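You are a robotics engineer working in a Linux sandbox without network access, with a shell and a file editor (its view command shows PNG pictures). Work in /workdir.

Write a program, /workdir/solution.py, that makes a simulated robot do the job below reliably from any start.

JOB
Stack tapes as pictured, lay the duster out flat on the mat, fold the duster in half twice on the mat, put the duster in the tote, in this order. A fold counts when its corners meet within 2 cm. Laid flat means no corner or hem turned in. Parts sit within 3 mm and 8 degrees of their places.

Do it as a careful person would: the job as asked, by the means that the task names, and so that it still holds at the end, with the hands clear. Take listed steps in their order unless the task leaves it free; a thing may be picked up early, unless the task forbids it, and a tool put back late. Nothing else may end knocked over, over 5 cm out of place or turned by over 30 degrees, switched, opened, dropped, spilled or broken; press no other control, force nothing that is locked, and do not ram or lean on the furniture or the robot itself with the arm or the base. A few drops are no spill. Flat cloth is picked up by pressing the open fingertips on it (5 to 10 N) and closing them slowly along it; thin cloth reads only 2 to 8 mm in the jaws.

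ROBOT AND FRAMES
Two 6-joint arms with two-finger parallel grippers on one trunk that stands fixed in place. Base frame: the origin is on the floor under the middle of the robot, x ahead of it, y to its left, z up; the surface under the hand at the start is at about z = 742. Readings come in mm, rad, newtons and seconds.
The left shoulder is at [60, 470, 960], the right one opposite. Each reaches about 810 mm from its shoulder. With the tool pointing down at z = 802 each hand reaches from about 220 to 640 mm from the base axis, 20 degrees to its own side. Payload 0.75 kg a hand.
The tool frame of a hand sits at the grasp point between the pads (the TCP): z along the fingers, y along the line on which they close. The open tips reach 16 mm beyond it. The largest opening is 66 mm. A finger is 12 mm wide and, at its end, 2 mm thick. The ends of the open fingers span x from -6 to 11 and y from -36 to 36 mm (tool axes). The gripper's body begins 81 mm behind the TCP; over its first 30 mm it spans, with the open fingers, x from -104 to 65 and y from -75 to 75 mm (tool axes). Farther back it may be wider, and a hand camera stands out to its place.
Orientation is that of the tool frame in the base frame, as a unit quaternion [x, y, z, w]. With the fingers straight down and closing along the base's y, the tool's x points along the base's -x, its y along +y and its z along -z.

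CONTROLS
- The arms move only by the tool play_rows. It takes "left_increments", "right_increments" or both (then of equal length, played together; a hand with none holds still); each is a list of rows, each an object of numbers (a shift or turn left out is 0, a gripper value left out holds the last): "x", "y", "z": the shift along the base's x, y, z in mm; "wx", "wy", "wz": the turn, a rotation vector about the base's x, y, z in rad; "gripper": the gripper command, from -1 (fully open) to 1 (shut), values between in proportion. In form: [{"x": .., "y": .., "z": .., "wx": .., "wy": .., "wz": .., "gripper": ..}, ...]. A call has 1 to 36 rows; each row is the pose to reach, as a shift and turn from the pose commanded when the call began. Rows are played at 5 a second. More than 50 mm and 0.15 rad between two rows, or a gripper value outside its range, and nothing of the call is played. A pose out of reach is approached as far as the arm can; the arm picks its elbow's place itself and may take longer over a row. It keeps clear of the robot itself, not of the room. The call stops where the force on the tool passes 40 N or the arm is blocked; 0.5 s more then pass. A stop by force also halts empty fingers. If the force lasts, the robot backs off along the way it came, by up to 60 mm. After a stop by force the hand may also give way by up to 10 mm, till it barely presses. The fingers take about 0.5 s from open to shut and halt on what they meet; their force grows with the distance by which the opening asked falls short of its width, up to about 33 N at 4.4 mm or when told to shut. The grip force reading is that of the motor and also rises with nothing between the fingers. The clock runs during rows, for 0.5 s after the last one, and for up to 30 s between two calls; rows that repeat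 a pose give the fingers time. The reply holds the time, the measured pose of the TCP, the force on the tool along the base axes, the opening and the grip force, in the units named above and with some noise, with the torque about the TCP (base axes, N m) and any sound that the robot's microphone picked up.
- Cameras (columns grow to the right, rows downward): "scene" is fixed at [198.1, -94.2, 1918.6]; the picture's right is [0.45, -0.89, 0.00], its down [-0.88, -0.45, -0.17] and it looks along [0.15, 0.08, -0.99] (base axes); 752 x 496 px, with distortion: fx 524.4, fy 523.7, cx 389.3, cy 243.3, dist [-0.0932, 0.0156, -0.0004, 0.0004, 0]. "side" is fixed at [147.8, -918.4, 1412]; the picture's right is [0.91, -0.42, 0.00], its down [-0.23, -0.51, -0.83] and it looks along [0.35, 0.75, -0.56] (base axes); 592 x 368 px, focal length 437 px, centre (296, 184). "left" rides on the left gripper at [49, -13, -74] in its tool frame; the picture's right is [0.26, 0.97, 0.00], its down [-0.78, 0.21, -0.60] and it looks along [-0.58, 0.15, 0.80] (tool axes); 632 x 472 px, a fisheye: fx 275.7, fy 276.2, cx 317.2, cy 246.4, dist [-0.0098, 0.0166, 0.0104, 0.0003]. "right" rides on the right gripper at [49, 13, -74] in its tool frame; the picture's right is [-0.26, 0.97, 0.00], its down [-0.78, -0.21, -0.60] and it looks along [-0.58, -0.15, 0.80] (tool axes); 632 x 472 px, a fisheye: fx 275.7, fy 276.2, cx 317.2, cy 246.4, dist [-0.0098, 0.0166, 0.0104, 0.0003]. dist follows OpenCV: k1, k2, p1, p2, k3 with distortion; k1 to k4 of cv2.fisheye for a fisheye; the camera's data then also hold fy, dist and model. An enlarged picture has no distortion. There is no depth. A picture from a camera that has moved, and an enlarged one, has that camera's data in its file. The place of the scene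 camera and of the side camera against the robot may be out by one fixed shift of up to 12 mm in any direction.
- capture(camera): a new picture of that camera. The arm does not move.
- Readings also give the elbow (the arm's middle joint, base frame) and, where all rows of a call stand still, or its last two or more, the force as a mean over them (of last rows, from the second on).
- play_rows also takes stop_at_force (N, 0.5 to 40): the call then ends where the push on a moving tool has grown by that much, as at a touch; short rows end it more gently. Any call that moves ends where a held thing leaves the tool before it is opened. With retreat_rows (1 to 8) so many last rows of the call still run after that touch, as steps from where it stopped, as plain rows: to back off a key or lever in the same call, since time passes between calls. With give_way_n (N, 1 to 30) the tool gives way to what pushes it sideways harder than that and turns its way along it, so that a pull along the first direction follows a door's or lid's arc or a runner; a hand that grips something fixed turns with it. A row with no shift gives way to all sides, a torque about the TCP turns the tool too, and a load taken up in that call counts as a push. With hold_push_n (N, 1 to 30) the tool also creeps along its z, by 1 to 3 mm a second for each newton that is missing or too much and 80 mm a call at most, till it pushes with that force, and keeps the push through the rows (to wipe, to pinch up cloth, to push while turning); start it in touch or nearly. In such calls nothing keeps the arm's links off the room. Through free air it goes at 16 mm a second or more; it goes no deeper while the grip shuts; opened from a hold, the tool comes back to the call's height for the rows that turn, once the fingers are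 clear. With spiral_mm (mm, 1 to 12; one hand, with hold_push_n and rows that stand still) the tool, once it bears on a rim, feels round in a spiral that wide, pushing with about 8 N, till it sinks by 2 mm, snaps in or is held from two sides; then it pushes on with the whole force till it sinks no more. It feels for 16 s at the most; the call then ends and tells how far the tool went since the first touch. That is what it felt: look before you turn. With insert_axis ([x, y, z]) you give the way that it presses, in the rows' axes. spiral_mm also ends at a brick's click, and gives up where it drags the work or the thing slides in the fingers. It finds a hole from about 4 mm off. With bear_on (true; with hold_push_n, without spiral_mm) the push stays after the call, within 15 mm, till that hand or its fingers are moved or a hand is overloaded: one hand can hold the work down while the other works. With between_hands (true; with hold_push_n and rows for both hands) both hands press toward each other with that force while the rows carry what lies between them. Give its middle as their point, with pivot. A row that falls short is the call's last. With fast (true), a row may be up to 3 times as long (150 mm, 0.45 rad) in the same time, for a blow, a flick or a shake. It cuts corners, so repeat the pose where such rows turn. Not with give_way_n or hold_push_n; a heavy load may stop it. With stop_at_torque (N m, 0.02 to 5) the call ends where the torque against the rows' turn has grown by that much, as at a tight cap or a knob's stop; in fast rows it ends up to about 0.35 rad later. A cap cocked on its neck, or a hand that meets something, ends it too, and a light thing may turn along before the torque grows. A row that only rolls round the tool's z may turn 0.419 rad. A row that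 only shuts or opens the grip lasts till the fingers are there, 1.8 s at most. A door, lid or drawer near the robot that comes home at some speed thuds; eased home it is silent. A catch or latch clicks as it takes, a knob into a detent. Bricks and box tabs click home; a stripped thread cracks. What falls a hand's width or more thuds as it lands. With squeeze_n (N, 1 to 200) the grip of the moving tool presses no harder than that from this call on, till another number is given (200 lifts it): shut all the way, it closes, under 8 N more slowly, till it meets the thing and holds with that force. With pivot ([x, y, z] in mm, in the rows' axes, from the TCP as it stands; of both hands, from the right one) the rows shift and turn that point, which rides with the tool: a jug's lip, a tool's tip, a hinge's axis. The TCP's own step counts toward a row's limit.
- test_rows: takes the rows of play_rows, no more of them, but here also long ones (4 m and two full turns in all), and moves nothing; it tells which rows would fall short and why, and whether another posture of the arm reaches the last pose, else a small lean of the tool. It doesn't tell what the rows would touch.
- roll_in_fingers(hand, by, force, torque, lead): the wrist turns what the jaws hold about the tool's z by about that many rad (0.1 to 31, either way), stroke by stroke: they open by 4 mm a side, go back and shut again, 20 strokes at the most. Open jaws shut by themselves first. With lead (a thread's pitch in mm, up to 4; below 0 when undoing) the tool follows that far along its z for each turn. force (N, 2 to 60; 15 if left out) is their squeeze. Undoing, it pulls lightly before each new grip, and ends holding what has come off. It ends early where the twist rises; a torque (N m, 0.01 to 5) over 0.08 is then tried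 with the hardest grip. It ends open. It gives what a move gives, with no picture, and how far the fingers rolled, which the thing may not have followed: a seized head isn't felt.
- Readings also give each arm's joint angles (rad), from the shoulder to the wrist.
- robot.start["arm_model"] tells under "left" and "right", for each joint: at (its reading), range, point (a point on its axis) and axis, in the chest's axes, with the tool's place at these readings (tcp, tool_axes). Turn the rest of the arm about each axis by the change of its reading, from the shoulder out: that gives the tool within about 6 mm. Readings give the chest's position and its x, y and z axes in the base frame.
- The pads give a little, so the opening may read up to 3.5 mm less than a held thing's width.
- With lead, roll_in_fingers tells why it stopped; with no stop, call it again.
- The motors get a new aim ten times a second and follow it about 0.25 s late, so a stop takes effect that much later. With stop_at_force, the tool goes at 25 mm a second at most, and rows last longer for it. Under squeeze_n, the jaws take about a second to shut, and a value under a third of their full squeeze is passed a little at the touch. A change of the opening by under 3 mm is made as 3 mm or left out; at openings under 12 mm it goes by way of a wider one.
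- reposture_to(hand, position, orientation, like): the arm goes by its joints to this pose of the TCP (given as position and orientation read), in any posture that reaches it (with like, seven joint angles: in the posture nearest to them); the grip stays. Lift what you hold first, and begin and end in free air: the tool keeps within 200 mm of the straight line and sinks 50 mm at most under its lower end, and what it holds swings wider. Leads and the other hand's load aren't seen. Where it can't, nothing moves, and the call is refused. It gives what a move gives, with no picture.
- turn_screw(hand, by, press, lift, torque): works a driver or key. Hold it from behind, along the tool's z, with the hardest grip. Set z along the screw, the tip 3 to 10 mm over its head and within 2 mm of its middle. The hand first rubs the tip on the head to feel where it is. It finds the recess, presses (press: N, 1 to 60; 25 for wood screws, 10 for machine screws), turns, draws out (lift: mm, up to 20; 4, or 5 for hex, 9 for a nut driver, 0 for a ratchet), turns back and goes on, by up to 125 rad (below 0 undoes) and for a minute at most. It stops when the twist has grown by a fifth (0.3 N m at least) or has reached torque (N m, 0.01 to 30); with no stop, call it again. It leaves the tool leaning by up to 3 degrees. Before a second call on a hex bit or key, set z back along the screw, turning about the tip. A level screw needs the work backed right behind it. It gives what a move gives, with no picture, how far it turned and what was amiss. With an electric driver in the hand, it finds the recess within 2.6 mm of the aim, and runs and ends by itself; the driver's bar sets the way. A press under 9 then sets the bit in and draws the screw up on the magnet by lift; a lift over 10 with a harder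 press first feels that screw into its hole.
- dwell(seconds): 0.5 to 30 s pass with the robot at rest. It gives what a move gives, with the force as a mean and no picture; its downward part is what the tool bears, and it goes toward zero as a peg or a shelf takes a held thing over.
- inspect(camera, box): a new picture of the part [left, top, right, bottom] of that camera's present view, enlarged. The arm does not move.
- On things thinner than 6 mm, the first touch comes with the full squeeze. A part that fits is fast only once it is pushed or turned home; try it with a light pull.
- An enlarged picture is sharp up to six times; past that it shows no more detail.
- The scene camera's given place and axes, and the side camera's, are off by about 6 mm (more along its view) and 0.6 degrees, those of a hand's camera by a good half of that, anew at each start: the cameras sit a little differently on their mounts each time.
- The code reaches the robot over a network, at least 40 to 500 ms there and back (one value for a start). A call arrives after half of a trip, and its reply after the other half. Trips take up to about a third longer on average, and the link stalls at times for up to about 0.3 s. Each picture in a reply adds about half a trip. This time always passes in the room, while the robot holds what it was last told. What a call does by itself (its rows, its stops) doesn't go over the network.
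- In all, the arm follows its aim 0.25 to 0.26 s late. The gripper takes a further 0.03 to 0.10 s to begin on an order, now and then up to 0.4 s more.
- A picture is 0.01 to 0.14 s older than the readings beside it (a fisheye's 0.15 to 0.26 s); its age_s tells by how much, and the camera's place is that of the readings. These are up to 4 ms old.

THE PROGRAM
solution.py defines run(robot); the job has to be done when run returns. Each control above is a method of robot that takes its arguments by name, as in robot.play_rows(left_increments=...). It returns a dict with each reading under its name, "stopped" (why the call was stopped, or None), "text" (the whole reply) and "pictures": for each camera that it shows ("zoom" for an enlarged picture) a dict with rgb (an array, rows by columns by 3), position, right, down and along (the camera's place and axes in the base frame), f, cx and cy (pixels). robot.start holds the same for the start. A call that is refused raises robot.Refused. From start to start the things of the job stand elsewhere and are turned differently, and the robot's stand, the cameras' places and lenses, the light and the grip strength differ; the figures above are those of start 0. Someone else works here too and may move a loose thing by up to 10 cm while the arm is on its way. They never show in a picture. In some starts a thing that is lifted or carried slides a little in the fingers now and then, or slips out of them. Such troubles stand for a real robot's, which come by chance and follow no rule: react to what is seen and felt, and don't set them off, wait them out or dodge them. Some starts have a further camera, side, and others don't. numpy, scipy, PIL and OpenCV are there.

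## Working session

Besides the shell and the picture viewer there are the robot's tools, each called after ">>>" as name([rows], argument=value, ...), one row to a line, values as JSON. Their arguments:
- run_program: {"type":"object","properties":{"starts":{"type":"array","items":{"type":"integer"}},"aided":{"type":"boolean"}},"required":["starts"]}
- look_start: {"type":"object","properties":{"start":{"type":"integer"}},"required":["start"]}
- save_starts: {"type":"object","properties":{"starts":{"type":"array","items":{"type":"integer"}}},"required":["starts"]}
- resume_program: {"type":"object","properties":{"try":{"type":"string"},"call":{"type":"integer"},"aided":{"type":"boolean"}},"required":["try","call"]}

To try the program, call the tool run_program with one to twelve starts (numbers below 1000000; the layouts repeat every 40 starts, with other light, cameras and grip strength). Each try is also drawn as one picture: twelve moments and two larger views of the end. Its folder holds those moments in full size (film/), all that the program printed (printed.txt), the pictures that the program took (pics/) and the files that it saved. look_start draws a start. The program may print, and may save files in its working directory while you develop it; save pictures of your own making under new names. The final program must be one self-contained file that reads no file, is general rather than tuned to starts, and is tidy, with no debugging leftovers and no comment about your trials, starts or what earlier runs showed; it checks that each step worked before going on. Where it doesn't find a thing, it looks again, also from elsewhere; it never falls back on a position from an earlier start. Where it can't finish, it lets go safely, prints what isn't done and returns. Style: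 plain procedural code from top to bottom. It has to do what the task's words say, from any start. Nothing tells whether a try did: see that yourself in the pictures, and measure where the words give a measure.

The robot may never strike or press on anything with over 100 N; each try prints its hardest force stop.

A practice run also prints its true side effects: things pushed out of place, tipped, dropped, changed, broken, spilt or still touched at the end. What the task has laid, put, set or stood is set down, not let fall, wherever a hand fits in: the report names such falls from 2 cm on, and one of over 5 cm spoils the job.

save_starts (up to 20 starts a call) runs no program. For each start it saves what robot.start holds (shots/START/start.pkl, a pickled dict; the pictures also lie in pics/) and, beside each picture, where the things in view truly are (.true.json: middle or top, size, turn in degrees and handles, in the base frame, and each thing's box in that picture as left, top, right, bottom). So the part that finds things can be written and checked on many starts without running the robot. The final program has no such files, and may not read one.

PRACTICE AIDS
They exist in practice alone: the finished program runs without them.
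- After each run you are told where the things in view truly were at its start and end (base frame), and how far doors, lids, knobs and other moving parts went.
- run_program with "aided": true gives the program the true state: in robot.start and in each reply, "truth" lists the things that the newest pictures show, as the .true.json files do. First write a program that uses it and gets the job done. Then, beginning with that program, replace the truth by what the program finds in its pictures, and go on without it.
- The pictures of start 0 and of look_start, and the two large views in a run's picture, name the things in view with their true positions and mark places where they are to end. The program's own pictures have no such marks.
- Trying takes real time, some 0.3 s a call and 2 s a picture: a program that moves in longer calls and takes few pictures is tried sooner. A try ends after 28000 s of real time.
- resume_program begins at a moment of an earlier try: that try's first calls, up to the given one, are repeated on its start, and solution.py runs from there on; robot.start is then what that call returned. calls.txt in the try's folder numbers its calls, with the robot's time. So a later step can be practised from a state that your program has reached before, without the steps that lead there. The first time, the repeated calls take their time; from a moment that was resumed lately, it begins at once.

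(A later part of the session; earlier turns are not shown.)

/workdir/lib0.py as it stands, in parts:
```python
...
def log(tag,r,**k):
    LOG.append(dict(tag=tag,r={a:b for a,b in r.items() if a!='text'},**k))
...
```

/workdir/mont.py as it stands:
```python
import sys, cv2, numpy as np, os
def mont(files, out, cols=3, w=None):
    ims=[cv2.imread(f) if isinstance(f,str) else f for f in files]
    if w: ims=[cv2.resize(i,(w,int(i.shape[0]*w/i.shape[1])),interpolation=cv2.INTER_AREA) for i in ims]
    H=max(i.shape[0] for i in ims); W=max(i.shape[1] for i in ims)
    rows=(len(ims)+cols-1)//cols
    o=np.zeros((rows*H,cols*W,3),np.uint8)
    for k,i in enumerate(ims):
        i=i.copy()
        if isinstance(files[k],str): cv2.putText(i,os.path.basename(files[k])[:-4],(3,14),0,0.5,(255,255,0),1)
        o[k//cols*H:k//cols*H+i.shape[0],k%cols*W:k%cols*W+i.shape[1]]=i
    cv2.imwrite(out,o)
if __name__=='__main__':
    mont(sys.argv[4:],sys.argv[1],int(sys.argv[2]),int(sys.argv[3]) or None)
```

>>> run_program(starts=[0,1,3,17], aided=true)

```text
start 0: the program ran to its end; ended at 89 s after 68 calls; force stops 0; side effects: none; picture: runs/003_start0/film.png
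truly, at the start (base frame, mm): black tape roll middle [372.0, 129.0, 749.0], turned 34.0 degrees; red tape roll middle [277.0, 145.0, 749.0], turned 92.0 degrees; green tape roll middle [330.0, 399.0, 749.0], turned 91.0 degrees; yellow tape roll middle [356.0, 279.0, 749.0], turned -162.0 degrees; duster middle [538.0, 201.0, 758.0], its own corners [[592.0, 240.0, 741.0], [631.0, 174.0, 754.0], [463.0, 193.0, 741.0], [465.0, 296.0, 741.0]], 26% lying open; mat top [418.0, -118.0, 742.0], turned -90.0 degrees; tote top [463.0, -453.0, 744.0], turned -90.0 degrees
truly, at the end (base frame, mm): black tape roll middle [372.0, 129.0, 749.0], turned 34.0 degrees; red tape roll middle [277.0, 145.0, 749.0], turned 92.0 degrees; green tape roll middle [330.0, 399.0, 749.0], turned 91.0 degrees; yellow tape roll middle [356.0, 279.0, 749.0], turned -162.0 degrees; duster middle [538.0, 201.0, 758.0], its own corners [[592.0, 240.0, 741.0], [631.0, 174.0, 754.0], [463.0, 193.0, 741.0], [465.0, 296.0, 741.0]], 26% lying open; mat top [418.0, -118.0, 742.0], turned -90.0 degrees; tote top [463.0, -453.0, 744.0], turned -90.0 degrees; tote middle [418.0, -453.0, 782.0], turned -90.0 degrees; wire hank middle [295.0, -931.0, 753.0], turned 90.0 degrees
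11, 4.75, 0.23] w 65.9 gf 0.0
  42.5    66 y -0.64 t 0.03 left pos [427.9  51.1 927.8] err [ -2.1   0.9 -20. ] rot [ 1.2  1.7 -0.2] F [1.97, -2.57, -3.44] w 65.9 gf 0.2
  45.6    72 y -1.70 t 0.52 left pos [ 339.9 -109.6  926.7] err [-0.6  2.9 -2.1] rot [ 0.5  1.  -0.1] F [-7.4, 11.52, -1.48] w 65.9 gf 0.1
  53.5    87 y 0.94 t 0.00 right pos [345.1 -46.7 873.4] err [-1.8 -7.1  4.7] rot [ 0.2  1.  -0.3] F [-5.36, -7.13, -0.51] w 65.9 gf 0.1
  55.6    92 y 1.32 t 0.00 right pos [ 259.3 -207.3  886.8] err [-0.5  1.7  1.5] rot [-0.3  1.5 -0.1] F [3.44, 4.97, -1.21] w 65.9 gf 0.0
  57.8    97 y 0.79 t 0.00 right pos [ 422.5 -154.7  956.3] err [-1.7 -0.3  2.9] rot [0.5 0.8 0. ] F [-6.11, -5.42, -1.98] w 65.9 gf 0.1
  60.1   101 y 0.14 t 0.00 right pos [ 468.3 -133.2  908.7] err [-2.8 -2.9  0.6] rot [0.2 0.6 0.4] F [-8.73, -6.56, -1.52] w 65.9 gf 0.1
  61.9   105 y 0.43 t 0.10 right pos [ 522.4 -106.2  868.9] err [-4.4 -2.5  0.9] rot [0.3 0.9 0.1] F [-9.85, -8.13, -0.23] w 65.9 gf 0.0
  64.4   109 y 0.08 t 0.00 right pos [ 302.8 -244.8  928.5] err [-2.5 -0.8 -1.2] rot [ 0.4 -0.2  0.2] F [4.47, 4.07, -0.88] w 65.9 gf 0.0
  66.9   115 y 0.82 t 0.00 right pos [ 337.  -155.   926.8] err [-3.9 -3.4  1.7] rot [ 0.4  1.1 -0.1] F [-4.91, -5.51, -1.36] w 65.9 gf 0.1
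  69.0   119 y 0.30 t 0.00 right pos [ 403.6 -263.5  930.6] err [-0.4  1.2 -3.1] rot [0.5 0.8 0.1] F [7.24, 3.9, -1.02] w 65.9 gf 0.1
  70.9   123 y 0.67 t 0.00 right pos [ 357.8 -141.4  850. ] err [-4.7 -4.1  2.6] rot [ 0.1  0.9 -0.4] F [-4.84, -4.95, 0.67] w 65.9 gf 0.1
  72.9   128 y 1.08 t 0.00 right pos [ 310.6 -124.4  874. ] err [-2.5 -1.6 -1.8] rot [-0.5  1.5 -0.2] F [4.57, 6.23, -2.38] w 65.9 gf 0.2
  75.4   133 y 0.59 t 0.00 right pos [ 513.3 -249.1  945. ] err [-6.2 -1.9  2.2] rot [ 0.8  1.  -0.1] F [-8.69, -4.83, -1.89] w 65.9 gf 0.1
  77.1   136 y 0.49 t 0.00 right pos [ 403.  -288.5  927.7] err [-4.1 -2.7 -0.8] rot [0.4 1.5 0. ] F [6.71, 3.3, -0.07] w 65.9 gf 0.0
  79.4   141 y 0.81 t 0.00 right pos [ 249.9 -172.4  870.1] err [-1.2 -2.5  8.3] rot [ 0.8  0.2 -0.1] F [0.45, 1.18, 3.3] w 65.9 gf 0.0
  81.4   145 y 1.09 t 0.00 right pos [ 374.5 -253.6  873.4] err [-5.3 -3.6  0.1] rot [ 0.6  1.  -0.3] F [-5.24, -3.71, -0.57] w 65.9 gf 0.1
  83.5   149 y 0.82 t 0.00 right pos [383.6 -79.2 963.4] err [-2.1 -1.  -3.7] rot [0.2 0.9 0.2] F [-6.24, -6.99, -2.18] w 65.9 gf 0.0
  85.8   154 y 1.09 t 0.00 right pos [ 312.9 -264.7  848.8] err [-3.7  2.  -0.6] rot [0.1 1.7 0. ] F [5.0, 4.0, -1.96] w 65.9 gf 0.1

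start 1: the program ran to its end; ended at 92 s after 68 calls; force stops 0; side effects: none; picture: runs/003_start1/film.png
truly, at the start (base frame, mm): black tape roll middle [525.0, 412.0, 749.0], turned 58.0 degrees; red tape roll middle [343.0, 210.0, 749.0], turned 155.0 degrees; green tape roll middle [319.0, 369.0, 749.0], turned -18.0 degrees; yellow tape roll middle [419.0, 346.0, 749.0], turned -157.0 degrees; duster middle [616.0, 268.0, 756.0], its own corners [[679.0, 279.0, 741.0], [691.0, 197.0, 753.0], [553.0, 296.0, 741.0], [586.0, 368.0, 741.0]], 26% lying open; mat top [468.0, -68.0, 742.0], turned -90.0 degrees; tote top [513.0, -403.0, 744.0], turned -90.0 degrees; tote middle [468.0, -403.0, 782.0], turned -90.0 degrees
truly, at the end (base frame, mm): black tape roll middle [525.0, 412.0, 749.0], turned 58.0 degrees; red tape roll middle [343.0, 210.0, 749.0], turned 155.0 degrees; green tape roll middle [319.0, 369.0, 749.0], turned -18.0 degrees; yellow tape roll middle [419.0, 346.0, 749.0], turned -157.0 degrees; duster middle [616.0, 268.0, 756.0], its own corners [[679.0, 279.0, 741.0], [691.0, 197.0, 753.0], [553.0, 296.0, 741.0], [586.0, 368.0, 741.0]], 26% lying open; mat top [468.0, -68.0, 742.0], turned -90.0 degrees; tote top [513.0, -403.0, 744.0], turned -90.0 degrees; tote middle [468.0, -403.0, 782.0], turned -90.0 degrees; wire hank middle [345.0, -881.0, 753.0], turned 90.0 degrees; wire hank middle [433.0, -924.0, 753.0], turned 90.0 degrees
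0.1] F [-9.05, 7.77, -2.16] w 65.9 gf 0.2
  43.8    66 y -1.00 t 0.63 left pos [ 358.7 -144.7  917.6] err [-1.5  1.4 -4.8] rot [ 0.3  0.9 -0.4] F [-5.21, 9.79, -0.03] w 65.9 gf 0.1
  46.6    71 y -0.69 t 0.05 left pos [516.1 115.4 865.3] err [-3.4  3.2 -4.7] rot [-0.3  0.8 -0. ] F [-9.29, 8.01, -0.61] w 65.9 gf 0.1
  54.0    81 y 0.39 t 0.24 right pos [ 543.8 -102.2  917.3] err [-2.6 -0.1  2.8] rot [0.4 0.7 0.6] F [-9.75, -7.6, -1.9] w 65.9 gf 0.0
  56.8    86 y 1.20 t 0.00 right pos [ 480.1 -235.8  942.6] err [ 0.1  0.4 -5.2] rot [ 0.2  2.5 -0.1] F [8.59, 4.74, -0.39] w 65.9 gf 0.0
  59.0    90 y 0.63 t 0.16 right pos [474.7 -52.7 939.2] err [-1.4  1.6 -0.4] rot [0.4 1.3 0.5] F [-7.41, -6.54, -1.55] w 65.9 gf 0.1
  61.4    96 y 0.18 t 0.65 right pos [526.1  -6.1 945.7] err [-1.3 -1.2 -1.9] rot [-0.   0.6  0.5] F [-8.98, -10.84, -1.37] w 65.9 gf 0.0
  64.0   101 y 0.70 t 0.00 right pos [389.  -73.  921.8] err [-1.5  0.5 -7. ] rot [-0.2  1.3 -0.3] F [7.96, 10.14, -0.52] w 65.9 gf 0.1
  65.8   105 y 0.82 t 0.07 right pos [395.2   8.2 871.4] err [-1.7 -2.2  2.7] rot [0.1 1.2 0. ] F [-7.66, -10.47, -0.95] w 65.9 gf 0.1
  68.0   110 y 1.02 t 0.00 right pos [ 308.5 -159.4  884.2] err [-1.3 -0.4 -1.1] rot [-0.3  1.5 -0.2] F [4.73, 6.33, -1.17] w 65.9 gf 0.2
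  70.2   114 y 0.96 t 0.02 right pos [ 473.7 -103.3  955.1] err [-0.5  1.1  1.7] rot [ 0.4  1.2 -0.1] F [-8.91, -7.58, -2.3] w 65.9 gf 0.0
  72.3   118 y 0.54 t 0.19 right pos [520.  -80.3 912.7] err [-1.1 -0.   4.6] rot [1.1 0.6 0.3] F [-1.67, -1.67, 1.94] w 65.9 gf 0.1
  75.0   122 y -0.09 t 0.68 right pos [574.1 -54.4 867.2] err [-2.7 -0.7 -0.8] rot [0.1 0.6 0.9] F [-9.59, -11.02, 0.21] w 65.9 gf 0.1
  77.8   125 y 0.55 t 0.00 right pos [ 353.4 -191.4  930.4] err [-1.9  2.6  0.7] rot [ 0.4  0.8 -0.2] F [5.61, 5.44, -0.88] w 65.9 gf 0.1
  79.6   128 y 0.76 t 0.00 right pos [ 386.7 -102.3  926.2] err [-4.2 -0.7  1.1] rot [ 0.6  1.1 -0.3] F [-5.6, -6.46, -0.98] w 65.9 gf 0.0
  81.5   130 y 0.50 t 0.00 right pos [ 454.  -215.7  929.1] err [ 0.  -1.  -4.6] rot [ 0.3  1.6 -0.1] F [9.37, 5.86, 0.03] w 65.9 gf 0.0
  83.5   133 y 0.29 t 0.00 right pos [409.6 -89.7 850.7] err [-2.9 -2.4  3.3] rot [0.5 0.5 0.3] F [-6.66, -6.34, 0.26] w 65.9 gf 0.2
  86.0   138 y 0.96 t 0.00 right pos [363.1 -74.7 868.1] err [-0.  -1.9 -7.7] rot [-0.6  1.6 -0.5] F [6.03, 8.04, -2.48] w 65.9 gf 0.0
  88.6   141 y 0.96 t 0.14 right pos [ 567.8 -199.8  944. ] err [-1.7 -2.6  1.2] rot [ 0.4  1.7 -0.2] F [-9.48, -4.94, -2.13] w 65.9 gf 0.0

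start 3: the program ran to its end; ended at 97 s after 68 calls; force stops 0; side effects: none; picture: runs/003_start3/film.png
truly, at the start (base frame, mm): black tape roll middle [424.0, 278.0, 749.0], turned 124.0 degrees; red tape roll middle [339.0, 471.0, 749.0], turned -166.0 degrees; green tape roll middle [475.0, 504.0, 749.0], turned 110.0 degrees; yellow tape roll middle [316.0, 306.0, 749.0], turned 169.0 degrees; duster middle [578.0, 340.0, 758.0], its own corners [[629.0, 381.0, 741.0], [667.0, 300.0, 755.0], [513.0, 340.0, 741.0], [504.0, 439.0, 741.0]], 25% lying open; mat top [468.0, 32.0, 742.0], turned -90.0 degrees; tote top [513.0, -303.0, 744.0], turned -90.0 degrees; tote middle [468.0, -303.0, 782.0], turned -90.0 degrees
truly, at the end (base frame, mm): black tape roll middle [424.0, 278.0, 749.0], turned 124.0 degrees; red tape roll middle [339.0, 471.0, 749.0], turned -166.0 degrees; green tape roll middle [475.0, 504.0, 749.0], turned 110.0 degrees; yellow tape roll middle [316.0, 306.0, 749.0], turned 169.0 degrees; duster middle [578.0, 340.0, 758.0], its own corners [[629.0, 381.0, 741.0], [667.0, 300.0, 755.0], [513.0, 340.0, 741.0], [504.0, 439.0, 741.0]], 25% lying open; mat top [468.0, 32.0, 742.0], turned -90.0 degrees; tote top [513.0, -303.0, 744.0], turned -90.0 degrees; wire hank middle [345.0, -781.0, 753.0], turned 90.0 degrees; wire hank middle [433.0, -824.0, 753.0], turned 90.0 degrees; wire hank middle [331.0, -868.0, 753.0], turned 90.0 degrees; tote middle [468.0, -303.0, 782.0], turned -90.0 degrees; wire hank middle [438.0, -923.0, 753.0], turned 90.0 degrees; wire hank middle [336.0, -960.0, 753.0], turned 90.0 degrees
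.7 -0.1] F [-0.39, 0.4, 1.93] w 65.9 gf 0.0
  45.4    66 y -0.56 t 0.02 left pos [533.1 185.7 950.3] err [-1.5  1.2 -4.4] rot [ 0.1  0.5 -0.4] F [-10.45, 6.48, -2.38] w 65.9 gf 0.1
  48.3    71 y -0.65 t 0.19 left pos [357.  -43.5 917.1] err [-3.2  2.6 -5.3] rot [ 0.4  0.6 -0.5] F [-4.68, 7.62, -0.88] w 65.9 gf 0.1
  56.8    85 y 0.90 t 0.59 right pos [524.4  32.9 859.5] err [-4.3 -3.  -2.6] rot [0.3 1.3 0.4] F [-8.38, -8.54, 0.47] w 65.9 gf 0.0
  59.3    91 y 0.58 t 0.00 right pos [ 516.7 -149.4  840.4] err [ -2.8  -1.2 -12.7] rot [ 0.2  1.6 -0.2] F [12.61, 8.45, -2.57] w 65.9 gf 0.1
  61.6    94 y 0.51 t 0.58 right pos [542.2  -1.5 914.4] err [-4.2  0.6 -0.1] rot [0.1 0.9 0.8] F [-9.07, -9.35, -0.02] w 65.9 gf 0.0
  64.7    99 y 1.37 t 0.00 right pos [ 480.  -135.5  936.5] err [ -0.    0.7 -11.3] rot [-0.3  2.7 -0.2] F [9.16, 7.13, -0.73] w 65.9 gf 0.0
  67.3   106 y 0.74 t 0.52 right pos [472.7  43.8 939. ] err [-3.4 -1.9 -0.6] rot [0.2 1.2 1. ] F [-8.19, -10.46, -1.07] w 65.9 gf 0.1
  69.4   110 y 0.40 t 0.23 right pos [390.4  24.9 916.2] err [ -0.1  -1.6 -12.6] rot [-0.8  0.7  0.8] F [5.69, 9.99, -1.06] w 65.9 gf 0.0
  71.9   115 y 1.00 t 0.49 right pos [396.4 106.9 866.9] err [-0.5 -3.5 -1.8] rot [-0.1  1.2  0.4] F [-6.89, -11.72, 0.15] w 65.9 gf 0.1
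  74.3   119 y 1.43 t 0.00 right pos [310.2 -59.6 877.1] err [ 0.4 -0.6 -8.2] rot [-0.6  2.1 -0.2] F [5.25, 8.26, -2.05] w 65.9 gf 0.1
  76.8   124 y 0.92 t 0.35 right pos [471.6  -6.  952.9] err [-2.6 -1.6 -0.5] rot [0.1 1.3 0.5] F [-9.05, -9.52, -1.98] w 65.9 gf 0.0
  79.3   127 y 0.27 t 0.65 right pos [519.7  17.4 906.9] err [-1.4 -2.3 -1.2] rot [-0.   0.8  0.6] F [-8.11, -11.13, -0.42] w 65.9 gf 0.0
  81.9   131 y 0.70 t 0.00 right pos [355.1 -94.4 922.9] err [-0.2 -0.4 -6.8] rot [-0.1  1.2  0.1] F [5.24, 6.99, -1.53] w 65.9 gf 0.0
  83.9   134 y 0.88 t 0.07 right pos [388.3  -3.4 926.9] err [-2.6 -1.8  1.8] rot [ 0.4  1.  -0.1] F [-7.04, -9.32, -1.47] w 65.9 gf 0.2
  86.0   137 y 0.66 t 0.00 right pos [ 454.3 -116.2  925.2] err [ 0.3 -1.5 -8.5] rot [-0.3  1.7 -0.3] F [7.35, 6.34, -0.81] w 65.9 gf 0.0
  88.0   139 y 0.41 t 0.12 right pos [410.5  10.2 849.2] err [-2.  -2.5  1.8] rot [0.1 0.8 0.4] F [-6.93, -9.68, 0.32] w 65.9 gf 0.1
  90.5   143 y 1.06 t 0.05 right pos [361.8  22.6 860.6] err [ -1.3  -4.6 -15.2] rot [-1.3  2.  -0. ] F [0.82, 1.41, -3.83] w 65.9 gf 0.1
  93.1   147 y 1.10 t 0.42 right pos [569.8 -99.2 942.8] err [ 0.3 -2.   0. ] rot [0.  1.6 0.1] F [-11.46, -7.55, -1.77] w 65.9 gf 0.0

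start 17: the program ran to its end; ended at 91 s after 68 calls; force stops 0; side effects: none; picture: runs/003_start17/film.png
truly, at the start (base frame, mm): black tape roll middle [471.0, 353.0, 749.0], turned 94.0 degrees; red tape roll middle [318.0, 240.0, 751.0], turned -121.0 degrees; green tape roll middle [433.0, 460.0, 749.0], turned 2.0 degrees; yellow tape roll middle [361.0, 374.0, 749.0], turned 111.0 degrees; duster middle [675.0, 379.0, 758.0], its own corners [[727.0, 413.0, 741.0], [758.0, 337.0, 754.0], [592.0, 381.0, 741.0], [600.0, 481.0, 741.0]], 25% lying open; mat top [518.0, 82.0, 742.0], turned -90.0 degrees; tote top [563.0, -253.0, 744.0], turned -90.0 degrees; tote middle [518.0, -253.0, 782.0], turned -90.0 degrees
truly, at the end (base frame, mm): black tape roll middle [471.0, 353.0, 749.0], turned 94.0 degrees; red tape roll middle [318.0, 240.0, 751.0], turned -121.0 degrees; green tape roll middle [433.0, 460.0, 749.0], turned 2.0 degrees; yellow tape roll middle [361.0, 374.0, 749.0], turned 111.0 degrees; duster middle [675.0, 379.0, 758.0], its own corners [[727.0, 413.0, 741.0], [758.0, 337.0, 754.0], [592.0, 381.0, 741.0], [600.0, 481.0, 741.0]], 25% lying open; mat top [518.0, 82.0, 742.0], turned -90.0 degrees; tote top [563.0, -253.0, 744.0], turned -90.0 degrees; wire hank middle [395.0, -731.0, 753.0], turned 90.0 degrees; wire hank middle [382.0, -818.0, 753.0], turned 90.0 degrees; wire hank middle [483.0, -774.0, 753.0], turned 90.0 degrees; wire hank middle [386.0, -910.0, 753.0], turned 90.0 degrees; wire hank middle [488.0, -873.0, 753.0], turned 90.0 degrees
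-0.1] F [0.53, -0.35, 2.7] w 66.1 gf 0.0
  43.1    76 y -0.44 t 0.12 left pos [584.4 236.9 949.1] err [-0.2  2.4 -5.6] rot [-0.1  0.4 -0.2] F [-10.37, 4.77, -2.02] w 66.1 gf 0.0
  45.8    80 y -0.53 t 0.12 left pos [408.4   5.6 917.6] err [-1.8  1.7 -4.8] rot [ 0.3  0.  -0.2] F [-7.38, 9.74, -1.7] w 66.1 gf 0.1
  53.4    90 y 0.62 t 0.28 right pos [ 567.8 -100.1  855.9] err [-1.7 -1.9  2.8] rot [ 0.6  1.1 -0.2] F [-10.26, -7.28, -0.38] w 66.1 gf 0.1
  56.0    97 y 1.38 t 0.35 right pos [526.9 -86.2 929.6] err [ -3.1  -0.  -18.2] rot [-1.   3.2  0.4] F [0.8, 0.82, -3.97] w 66.1 gf 0.1
  58.4   101 y 0.79 t 0.54 right pos [436.7  75.9 929. ] err [-3.8 -0.6  0.2] rot [-0.1  1.2  0.9] F [-6.99, -10.7, -1.38] w 66.1 gf 0.1
  60.9   105 y 1.40 t 0.00 right pos [361.3 -10.1 878.6] err [ 1.5 -1.1 -6.7] rot [-0.6  2.1 -0.5] F [6.0, 8.69, -1.18] w 66.1 gf 0.1
  63.6   109 y 0.91 t 0.70 right pos [521.2  42.1 949.7] err [-3.  -3.5 -3.7] rot [-0.2  1.3  0.9] F [-9.12, -10.05, -1.16] w 66.1 gf 0.0
  66.6   115 y 0.22 t 0.00 right pos [406.3 -44.3 920.5] err [ 1.  -0.3 -9.2] rot [-0.3  0.8  0.2] F [9.56, 11.73, 0.39] w 66.1 gf 0.0
  69.1   120 y 0.91 t 0.40 right pos [439.4  45.  926.2] err [-1.5 -3.4  1.1] rot [0.  1.6 0. ] F [-8.73, -11.57, -1.6] w 66.1 gf 0.1
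  71.0   124 y 0.50 t 0.23 right pos [505.4 -62.7 923. ] err [  1.4   2.  -10.7] rot [-0.2  1.8  0.2] F [-2.56, -2.72, -3.64] w 66.1 gf 0.0
  73.1   129 y 0.76 t 0.47 right pos [459.   60.9 845.6] err [-3.5 -1.8 -1.8] rot [0.1 1.1 0.6] F [-8.16, -11.16, 0.82] w 66.1 gf 0.1
  75.0   133 y 1.14 t 0.40 right pos [411.1  71.9 855.9] err [ -2.   -5.3 -19.9] rot [-1.6  2.3  0.1] F [0.06, 0.34, -4.77] w 66.1 gf 0.0
  77.2   137 y 0.71 t 0.16 right pos [508.3 -90.2 909.4] err [  1.2  -4.4 -19.1] rot [-0.7  2.5  0.2] F [0.36, 0.34, -4.11] w 66.1 gf 0.1
  79.5   142 y 0.38 t 0.02 right pos [349.8  27.9 863.7] err [-1.3 -2.2  1.9] rot [0.2 0.2 0.2] F [-7.87, -13.24, -0.85] w 66.1 gf 0.0
  81.6   146 y 0.93 t 0.10 right pos [476.6 -55.3 862.1] err [ -3.2  -5.3 -11.2] rot [-0.8  2.3 -0.2] F [2.36, 1.95, -3.2] w 66.1 gf 0.0
  83.3   150 y 1.27 t 0.00 right pos [415.  -71.  841.6] err [-1.6 -4.3 -7.8] rot [-0.5  2.6 -0.3] F [9.14, 9.79, -1.7] w 66.1 gf 0.1
  85.3   153 y 1.20 t 0.23 right pos [385.3  53.6 864.3] err [ 1.  -2.4 -0.2] rot [-0.1  1.3  0.2] F [-3.89, -5.58, 0.43] w 66.1 gf 0.1
  87.4   155 y 1.11 t 0.00 right pos [ 445.8 -101.8  913.2] err [ 0.8 -0.6 -6.3] rot [-0.   2.  -0.4] F [10.43, 9.72, -0.01] w 66.1 gf 0.1
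```

```bash
cd /workdir; ls runs
```

```text
002_start0
003_start0
003_start1
003_start17
003_start3
```

```bash
cd /workdir; python3 mont.py tmp/m.png 4 400 $(ls runs/003_start1/pics/*{left,right}.png | grep -v 000_ | awk 'NR%2==0')
```

```text
(no output)
```

View /workdir/tmp/m.png

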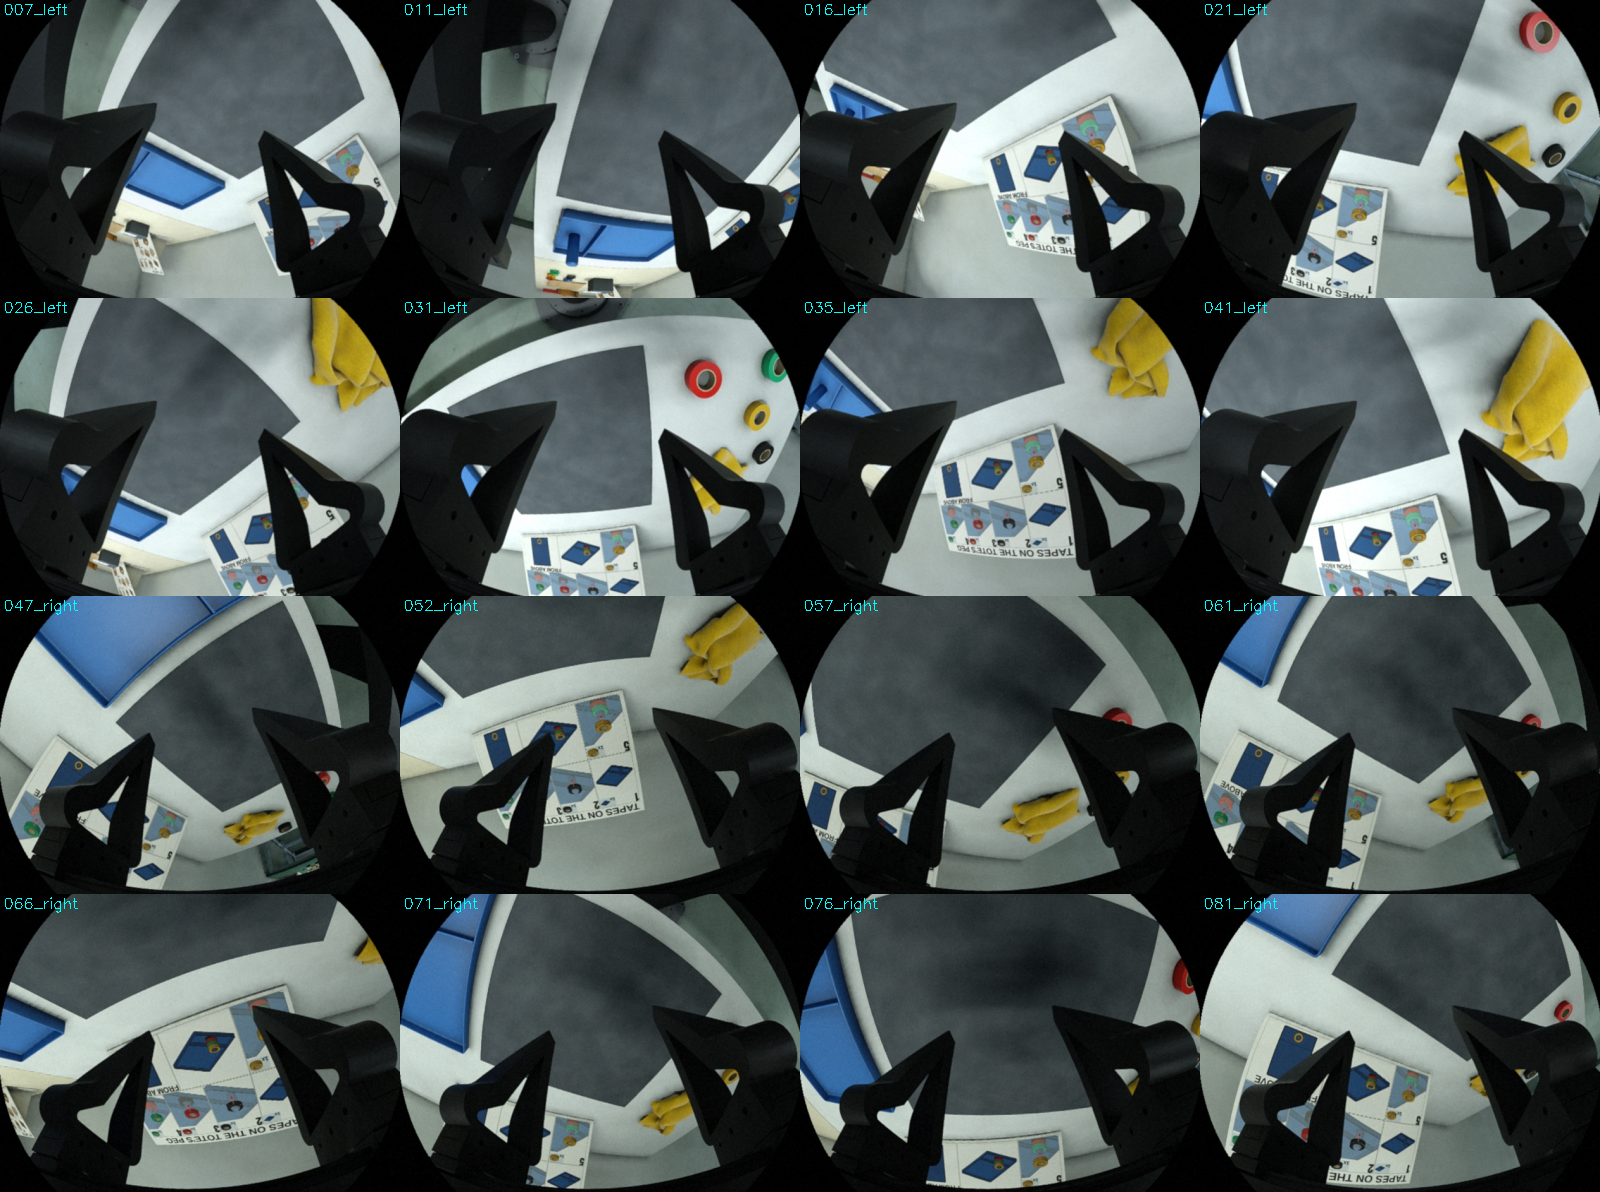

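```bash
cd /workdir; cat > vis0.py <<'EOF'
import numpy as np, cv2
from scipy.spatial.transform import Rotation as Rot
from scipy.optimize import least_squares
from scipy.ndimage import map_coordinates
def cam_pose(pic):
    R=np.column_stack([pic['right'],pic['down'],pic['along']]); u,_,v=np.linalg.svd(R)
    return np.array(pic['position'],float),u@v
def to_px(pic,Q):
    Q=np.atleast_2d(Q); model=pic.get('model')
    if model=='fisheye':
        r=np.maximum(np.hypot(Q[:,0],Q[:,1]),1e-9); t=np.arctan2(r,Q[:,2]); k=pic['dist']; t2=t*t
        s=t*(1+t2*(k[0]+t2*(k[1]+t2*(k[2]+t2*k[3]))))/r; x,y=Q[:,0]*s,Q[:,1]*s
    else:
        x,y=Q[:,0]/Q[:,2],Q[:,1]/Q[:,2]
        if model:
            k1,k2,p1,p2,k3=pic['dist']; r2=x*x+y*y; s=1+r2*(k1+r2*(k2+r2*k3))
            x,y=x*s+2*p1*x*y+p2*(r2+2*x*x),y*s+p1*(r2+2*y*y)+2*p2*x*y
    return np.column_stack([pic['f']*x+pic['cx'],pic.get('fy',pic['f'])*y+pic['cy']])
def to_ray(pic,uv):
    uv=np.atleast_2d(uv).astype(float); x=(uv[:,0]-pic['cx'])/pic['f']; y=(uv[:,1]-pic['cy'])/pic.get('fy',pic['f']); model=pic.get('model')
    if model=='fisheye':
        r=np.maximum(np.hypot(x,y),1e-9); t=r.copy(); k=pic['dist']
        for _ in range(12):
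            t2=t*t; t=t-(t*(1+t2*(k[0]+t2*(k[1]+t2*(k[2]+t2*k[3]))))-r)/(1+t2*(3*k[0]+t2*(5*k[1]+t2*(7*k[2]+t2*9*k[3]))))
        return np.column_stack([x/r*np.sin(t),y/r*np.sin(t),np.cos(t)])
    if model:
        x,y=cv2.undistortPoints(np.column_stack([x,y])[:,None],np.eye(3),np.array(pic['dist']))[:,0].T
    d=np.column_stack([x,y,np.ones_like(x)]); return d/np.linalg.norm(d,axis=1,keepdims=True)
def project(pic,P,pose=None):
    c,R=pose or cam_pose(pic); return to_px(pic,(np.atleast_2d(P)-c)@R)
def on_plane(pic,uv,z,pose=None):
    c,R=pose or cam_pose(pic); d=to_ray(pic,uv)@R.T; return c+d*((z-c[2])/d[:,2:3])
def mat_edges(m,n=60):
    cs=np.array([[-180,-190,0],[180,-190,0],[180,190,0],[-180,190,0]])+m
    P=[];N=[]
    for i in range(4):
        a,b=cs[i],cs[(i+1)%4]; t=(b-a)/np.linalg.norm(b-a); nn=np.array([t[1],-t[0],0])
        for s in np.linspace(.02,.98,n): P.append(a+(b-a)*s); N.append(nn)
    return np.array(P),np.array(N)
def fit_mat(pic,m,pose,widths=(45,20,8,4),prior=(15.,0.1)):
    g=cv2.GaussianBlur(pic['rgb'].min(2).astype(np.float32),(0,0),0.8); H,W=g.shape
    mx=cv2.GaussianBlur(pic['rgb'].max(2).astype(np.float32),(0,0),0.8)
    P,N=mat_edges(m); c0,R0=pose; x=np.zeros(6)
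    mk=lambda x:(c0+x[:3],Rot.from_rotvec(x[3:]).as_matrix()@R0)
    white=np.percentile(g,85)
    for w in widths:
        ps=mk(x); uv=project(pic,P,ps); T=np.cross([0,0,1.],N); t=project(pic,P+T,ps)-uv; t/=np.linalg.norm(t,axis=1,keepdims=True)
        n=np.column_stack([t[:,1],-t[:,0]]); n*=np.sign(((project(pic,P+N,ps)-uv)*n).sum(1))[:,None]
        s=np.arange(-w-3,w+3.01,.5); q=uv[:,None]+s[None,:,None]*n[:,None]
        v=map_coordinates(g,[q[...,1],q[...,0]],order=1,cval=np.nan); vm=map_coordinates(mx,[q[...,1],q[...,0]],order=1,cval=np.nan)
        ins,out=v[:,:-12],v[:,12:]; d=(v[:,7:-5]-v[:,5:-7])
        ok=(ins>0.17*white)&(ins<0.65*out)&(out>0.5*white)&(vm[:,:-12]<1.5*ins)
        d=np.where(ok,np.nan_to_num(d),0); j=d.argmax(1); good=d.max(1)>0.06*white
        i=np.arange(len(j)); jj=np.clip(j,1,d.shape[1]-2); a,b,c=d[i,jj-1],d[i,jj],d[i,jj+1]
        off=s[6:-6][j]+.5*np.clip(.5*(a-c)/np.minimum(a-2*b+c,-1e-6),-1,1)
        tg=(uv+off[:,None]*n)[good]; nn=n[good]; PP=P[good]
        f=lambda x:np.r_[((project(pic,PP,mk(x))-tg)*nn).sum(1),x[:3]/prior[0]*.5,x[3:]/prior[1]*.5]
        r=least_squares(f,x,loss='cauchy',f_scale=max(.4,w/10),x_scale=[1,1,1,.004,.004,.004]); x=r.x
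    res=r.fun[:-6]; inl=abs(res)<1
    cov=np.linalg.inv(r.jac.T@r.jac)
    return mk(x),dict(n=inl.sum(),tot=len(res),rms=np.sqrt((res[inl]**2).mean()) if inl.any() else 9,sd=np.sqrt(np.diag(cov))*.5,pts=tg,P=PP,n2=nn,inl=inl)
EOF
cat > an1.py <<'EOF'
from vis0 import *
import pickle,sys
out={}
for st in (0,1,3,17):
    L=pickle.load(open(f'runs/003_start{st}/log.pkl','rb'))
    m=np.array([t for t in L[1]['r']['truth'] if t['name']=='mat'][0]['top'])
    for e in L:
        if e['tag']!='pic cal': continue
        h=e['cam']; pic=e['r']['pictures'][h]; rd=e['read']
        c,R=cam_pose(pic); (c1,R1),info=fit_mat(pic,m,(c,R))
        p=np.array(rd[h+'_position']); dR=R1@R.T; pt=c1+dR@(p-c); Rt=Rot.from_quat(rd[h+'_orientation']).as_matrix()
        w=Rot.from_matrix(dR).as_rotvec()
        if st in(1,17): print(st,h[0],np.array(rd[h+'_joint angles']).round(1),'dtcp',(pt-p).round(1),'rot tool',np.degrees(Rt.T@w).round(1),info['n'],info['tot'],'%.2f'%info['rms'],info['sd'][:3].max().round(1))
        out.setdefault((st,h),[]).append(dict(q=np.array(rd[h+'_joint angles']),p=p,Rt=Rt,c=c,R=R,c1=c1,R1=R1,info=info,F=rd[h+'_wrist_force'],cmd=e['cmd'][h],pic={k:v for k,v in pic.items() if k!='rgb'}))
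pickle.dump(out,open('tmp/cal.pkl','wb'))
EOF
python3 an1.py
```

```text
1 l [0.8 0.7 0.  1.2 0.  1.2 0.2] dtcp [ -2.1 -12.    3.1] rot tool [ 0.5 -2.7 -0.8] 138 142 0.13 0.6
1 l [ 1.   0.8  0.   0.7  0.   1.4 -0.2] dtcp [ -7.5 -11.7   5.1] rot tool [-0.5 -2.8 -0.7] 168 168 0.14 0.6
1 l [ 0.9  0.7  0.   1.2  0.   1.3 -0. ] dtcp [ -4.9 -12.7   2.5] rot tool [-0.1 -2.7 -0.8] 160 163 0.13 0.5
1 l [ 1.1  0.9  0.   0.8  0.   1.5 -0.4] dtcp [ -9.1 -12.1   2.3] rot tool [-1.1 -2.5 -0.8] 126 129 0.09 1.1
1 l [ 0.9  0.9  0.   0.8 -0.3  0.8  0.4] dtcp [ -7.2 -10.3   9.3] rot tool [ 1.2 -2.6 -0.7] 107 107 0.11 9.7
1 l [ 0.6  0.9  0.   0.7  0.3  1.1 -0.5] dtcp [-2.6 -5.1  4.5] rot tool [-0.8 -2.8 -0.6] 112 112 0.12 1.8
1 l [ 0.9  0.4  0.   1.6  0.   1.2 -0.2] dtcp [ -6.  -12.6   2.7] rot tool [-0.6 -2.7 -0.8] 142 149 0.12 0.9
1 l [ 0.8  0.8  0.   0.8 -0.1  1.5  0.8] dtcp [ -1.1 -11.4   4.5] rot tool [ 1.5 -2.1 -0.9] 105 106 0.11 1.5
1 l [ 1.1  0.7  0.   1.1  0.   1.4 -0.2] dtcp [ -8.  -12.5   2.5] rot tool [-0.6 -2.7 -0.8] 206 207 0.11 0.5
1 l [ 0.7  0.8  0.   0.8  0.   1.5 -0.4] dtcp [ -5.4 -10.6   3.4] rot tool [-1.1 -2.4 -0.8] 172 174 0.15 0.9
1 l [ 0.8  0.9  0.   0.7 -0.1  1.   0.2] dtcp [-4.6 -9.9  7.9] rot tool [ 0.5 -2.8 -0.7] 108 109 0.10 1.6
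1 l [ 1.   0.5  0.   1.4 -0.   1.3  0.5] dtcp [ -3.4 -12.9   2.3] rot tool [ 1.2 -2.6 -0.7] 190 191 0.18 1.2
1 l [ 1.   0.6  0.   1.4  0.   1.2 -0.2] dtcp [ -6.4 -12.4   2.5] rot tool [-0.6 -2.7 -0.7] 167 169 0.12 0.7
1 l [ 0.7  0.8  0.   0.8  0.   1.3 -0.1] dtcp [ -3.9 -10.2   6.2] rot tool [-0.3 -2.7 -0.8] 105 107 0.13 1.9
1 l [ 1.1  0.9  0.   0.8 -0.1  0.9  0.2] dtcp [-7.9 -8.4 10.8] rot tool [ 0.9 -2.8 -0.7] 113 113 0.10 9.7
1 l [ 0.7  0.9  0.   0.8  0.   1.4 -0. ] dtcp [ -2.2 -10.4   2.8] rot tool [-0.1 -2.8 -0.7] 91 93 0.12 1.3
1 r [ 0.7  0.8  0.   0.8 -0.1  1.3  0.3] dtcp [-6.9 -1.1  6. ] rot tool [-2.1 -0.7  0.5] 116 116 0.13 1.2
1 r [ 0.5  0.5  0.   1.3  0.   1.4 -0.7] dtcp [-3.4 -1.6  7.1] rot tool [-0.7 -2.2  0.3] 187 189 0.12 1.5
1 r [ 0.8  0.8  0.   0.7 -0.   1.5  0.2] dtcp [-6.9 -0.8  6.8] rot tool [-2.  -0.9  0.2] 151 151 0.13 0.7
1 r [ 0.9  0.8  0.   0.8 -0.5  1.1  0.8] dtcp [-9.7 -0.7  2.4] rot tool [-1.8  0.4  0.9] 100 100 0.14 2.0
1 r [0.9 0.6 0.  1.1 0.  1.4 0.2] dtcp [-6.4  0.7  7.4] rot tool [-2.1 -0.8  0.3] 181 183 0.11 0.6
1 r [1.  0.9 0.  0.7 0.  1.4 0.1] dtcp [-6.7  0.1  6.3] rot tool [-1.9 -0.9  0.4] 137 138 0.13 0.8
1 r [ 0.9  0.3  0.   1.8  0.   1.1 -0.1] dtcp [-5.3 -0.1  6.7] rot tool [-1.6 -1.4  0.9] 174 174 0.14 0.7
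1 r [ 0.7  0.8  0.   0.7  0.   1.6 -0.2] dtcp [-5.7 -1.5  7.2] rot tool [-1.6 -1.6 -0. ] 165 165 0.13 0.7
1 r [ 0.7  0.8  0.   0.7 -0.   1.4  0.2] dtcp [-6.4 -1.2  6.8] rot tool [-2.  -0.9  0.5] 129 129 0.14 1.0
1 r [ 0.8  1.   0.   0.8 -0.6  1.   1.1] dtcp [-8.8  1.1  0.6] rot tool [-1.3  0.9  1. ] 93 93 0.11 3.1
1 r [0.8 0.2 0.  1.7 0.  1.2 0.2] dtcp [-6.4  1.6  6.7] rot tool [-2.  -0.8  0.7] 171 172 0.13 0.5
1 r [0.8 0.5 0.  1.3 0.  1.4 0.1] dtcp [-5.9  0.7  7. ] rot tool [-2.  -1.   0.4] 182 184 0.13 0.7
1 r [0.6 0.4 0.  1.4 0.  1.3 0.1] dtcp [-5.5  0.3  7.5] rot tool [-2.  -0.9  0.5] 169 171 0.16 0.7
1 r [0.8 0.7 0.  1.2 0.  1.2 0.5] dtcp [-6.3  2.1  6.6] rot tool [-2.1 -0.1  0.7] 141 142 0.15 0.5
1 r [ 0.9  0.6  0.   1.3  0.   1.2 -0. ] dtcp [-5.3  0.   7.2] rot tool [-1.8 -1.2  0.6] 168 171 0.13 0.5
1 r [ 0.5  0.8  0.   0.7  0.1  1.5 -0.5] dtcp [-4.6 -2.9  7.1] rot tool [-1.1 -2.   0.2] 140 141 0.11 1.2
17 l [ 0.5  0.5  0.   1.5 -0.   1.1  0.2] dtcp [-6.1  0.7  4.3] rot tool [ 1.9  0.6 -0.4] 106 107 0.16 4.5
17 l [ 0.8  0.5  0.   1.2  0.   1.4 -0.2] dtcp [-5.5  4.7  4.3] rot tool [ 2.1 -0.5  0.3] 188 188 0.11 0.6
17 l [ 0.8  0.8  0.   0.7 -0.   1.2  0. ] dtcp [-3.9  6.7  3. ] rot tool [ 2.  -0.  -0.1] 131 132 0.09 0.8
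17 l [ 0.6  0.5  0.   1.6  0.   1.1 -0.1] dtcp [-6.1  3.   3.7] rot tool [ 1.9 -0.2 -0.4] 158 168 0.15 0.9
17 l [ 0.9  0.5  0.   1.5  0.   1.1 -0.1] dtcp [-4.6  4.3  4.2] rot tool [ 2.  -0.3 -0.3] 170 171 0.12 0.5
17 l [ 0.8  0.9  0.   0.7 -0.4  1.2  1.1] dtcp [-7.3  0.8 -1.1] rot tool [ 0.6  1.8 -0.1] 125 125 0.14 1.2
17 l [ 0.4  0.9  0.   0.8  0.   1.2 -0.1] dtcp [-7.   2.8  3.9] rot tool [ 1.4 -0.2 -0.3] 91 92 0.18 1.9
17 l [ 0.6  0.2  0.   1.9  0.   1.1 -0.7] dtcp [-4.6  4.2  4.6] rot tool [ 1.4 -1.2 -0.4] 185 197 0.27 0.8
17 l [0.5 0.6 0.  1.1 0.  1.4 0.2] dtcp [-6.8  0.9  5.1] rot tool [2.  0.6 0.1] 124 124 0.14 1.2
17 l [ 0.8  0.4  0.   1.7  0.   1.1 -0.8] dtcp [-1.6  5.3  4.5] rot tool [ 1.4 -1.6 -0.3] 166 174 0.15 0.6
17 l [ 0.5  0.6  0.   1.1  0.   1.4 -0.1] dtcp [-6.8  3.2  4.2] rot tool [ 2.1 -0.4  0.1] 158 159 0.12 0.7
17 l [ 0.6  0.9  0.   0.8 -0.1  1.3  0.5] dtcp [-7.   1.3  1.8] rot tool [ 1.5  1.  -0.1] 119 119 0.12 0.9
17 l [0.7 0.2 0.  1.7 0.  1.2 0.2] dtcp [-7.   1.9  4.1] rot tool [ 2.   0.3 -0.2] 168 171 0.17 0.6
17 l [ 0.7  0.3  0.   1.8  0.   1.  -0.8] dtcp [-2.6  5.1  3.8] rot tool [ 1.3 -1.4 -0.5] 193 197 0.10 0.5
17 l [ 0.4  0.8  0.   0.8  0.   1.5 -0. ] dtcp [-6.6  3.   4.2] rot tool [ 2.  -0.   0.4] 106 107 0.12 1.7
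17 l [ 0.9  0.8  0.   0.8 -0.1  1.4  0.4] dtcp [-6.6  3.8  3.9] rot tool [2.  0.8 0.3] 197 200 0.13 0.6
17 r [0.6 0.9 0.  0.8 0.  1.2 0. ] dtcp [-0.9  0.8  7.4] rot tool [-0.1 -3.9 -2.8] 92 96 0.13 2.6
17 r [ 0.6  0.8  0.   0.7  0.3  1.4 -0.8] dtcp [3.3 3.6 5.8] rot tool [ 2.5 -2.9 -2.8] 174 175 0.13 1.0
17 r [ 1.   0.8  0.   0.8 -0.1  1.   0.2] dtcp [-3.9  2.6 11.3] rot tool [-1.1 -3.8 -2.7] 144 146 0.13 1.7
17 r [ 1.   0.8  0.   0.9  0.   1.4 -0.4] dtcp [0.4 8.7 4.8] rot tool [ 1.3 -3.8 -3. ] 187 191 0.11 0.5
17 r [ 0.8  0.8  0.   0.8  0.1  0.9 -0.2] dtcp [1.  4.3 9.6] rot tool [ 0.5 -3.9 -2.7] 118 119 0.11 14.5
17 r [0.9 0.8 0.  0.8 0.  1.5 0.7] dtcp [-3.   2.3  4.6] rot tool [-2.4 -2.8 -3. ] 179 183 0.16 0.6
17 r [0.9 0.9 0.  0.7 0.  1.2 0. ] dtcp [-1.3  2.8  9.6] rot tool [-0.4 -3.8 -2.8] 159 162 0.15 0.8
17 r [ 0.8  0.9  0.   0.7 -0.   1.4  0.3] dtcp [-0.4  0.7  6.1] rot tool [-1.3 -3.6 -2.9] 124 125 0.16 1.8
17 r [ 0.9  1.   0.   0.8 -0.1  0.9  0.2] dtcp [-4.1  2.9  9.9] rot tool [-1.  -3.7 -2.6] 131 133 0.14 0.9
17 r [ 1.   1.   0.   0.7  0.1  1.1 -0.2] dtcp [-0.5  5.9  9.6] rot tool [ 0.6 -3.9 -2.8] 108 110 0.12 1.4
17 r [ 0.7  0.8  0.   0.7  0.   1.4 -0. ] dtcp [0.4 2.  5.8] rot tool [-0.1 -3.8 -2.9] 150 153 0.12 0.6
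17 r [ 1.   0.9  0.   0.8 -0.   1.5  0.7] dtcp [-3.6  3.9  5.6] rot tool [-2.5 -2.7 -2.9] 167 171 0.15 0.9
17 r [ 0.8  0.9  0.   0.7  0.   1.4 -0.2] dtcp [0.7 4.  4.9] rot tool [ 0.4 -3.8 -2.9] 158 159 0.14 0.7
17 r [ 0.8  0.8  0.   1.1  0.   1.3 -0.4] dtcp [1.9 7.4 4.3] rot tool [ 1.4 -3.6 -2.9] 166 170 0.14 0.4
17 r [ 1.   0.9  0.   0.7  0.1  1.3 -0.2] dtcp [-0.4  7.6  7.6] rot tool [ 0.6 -3.8 -2.9] 112 114 0.13 1.5
17 r [ 0.8  0.7  0.   1.   0.   1.5 -0.4] dtcp [2.4 5.6 4.3] rot tool [ 1.1 -3.7 -3. ] 171 174 0.13 0.7
```

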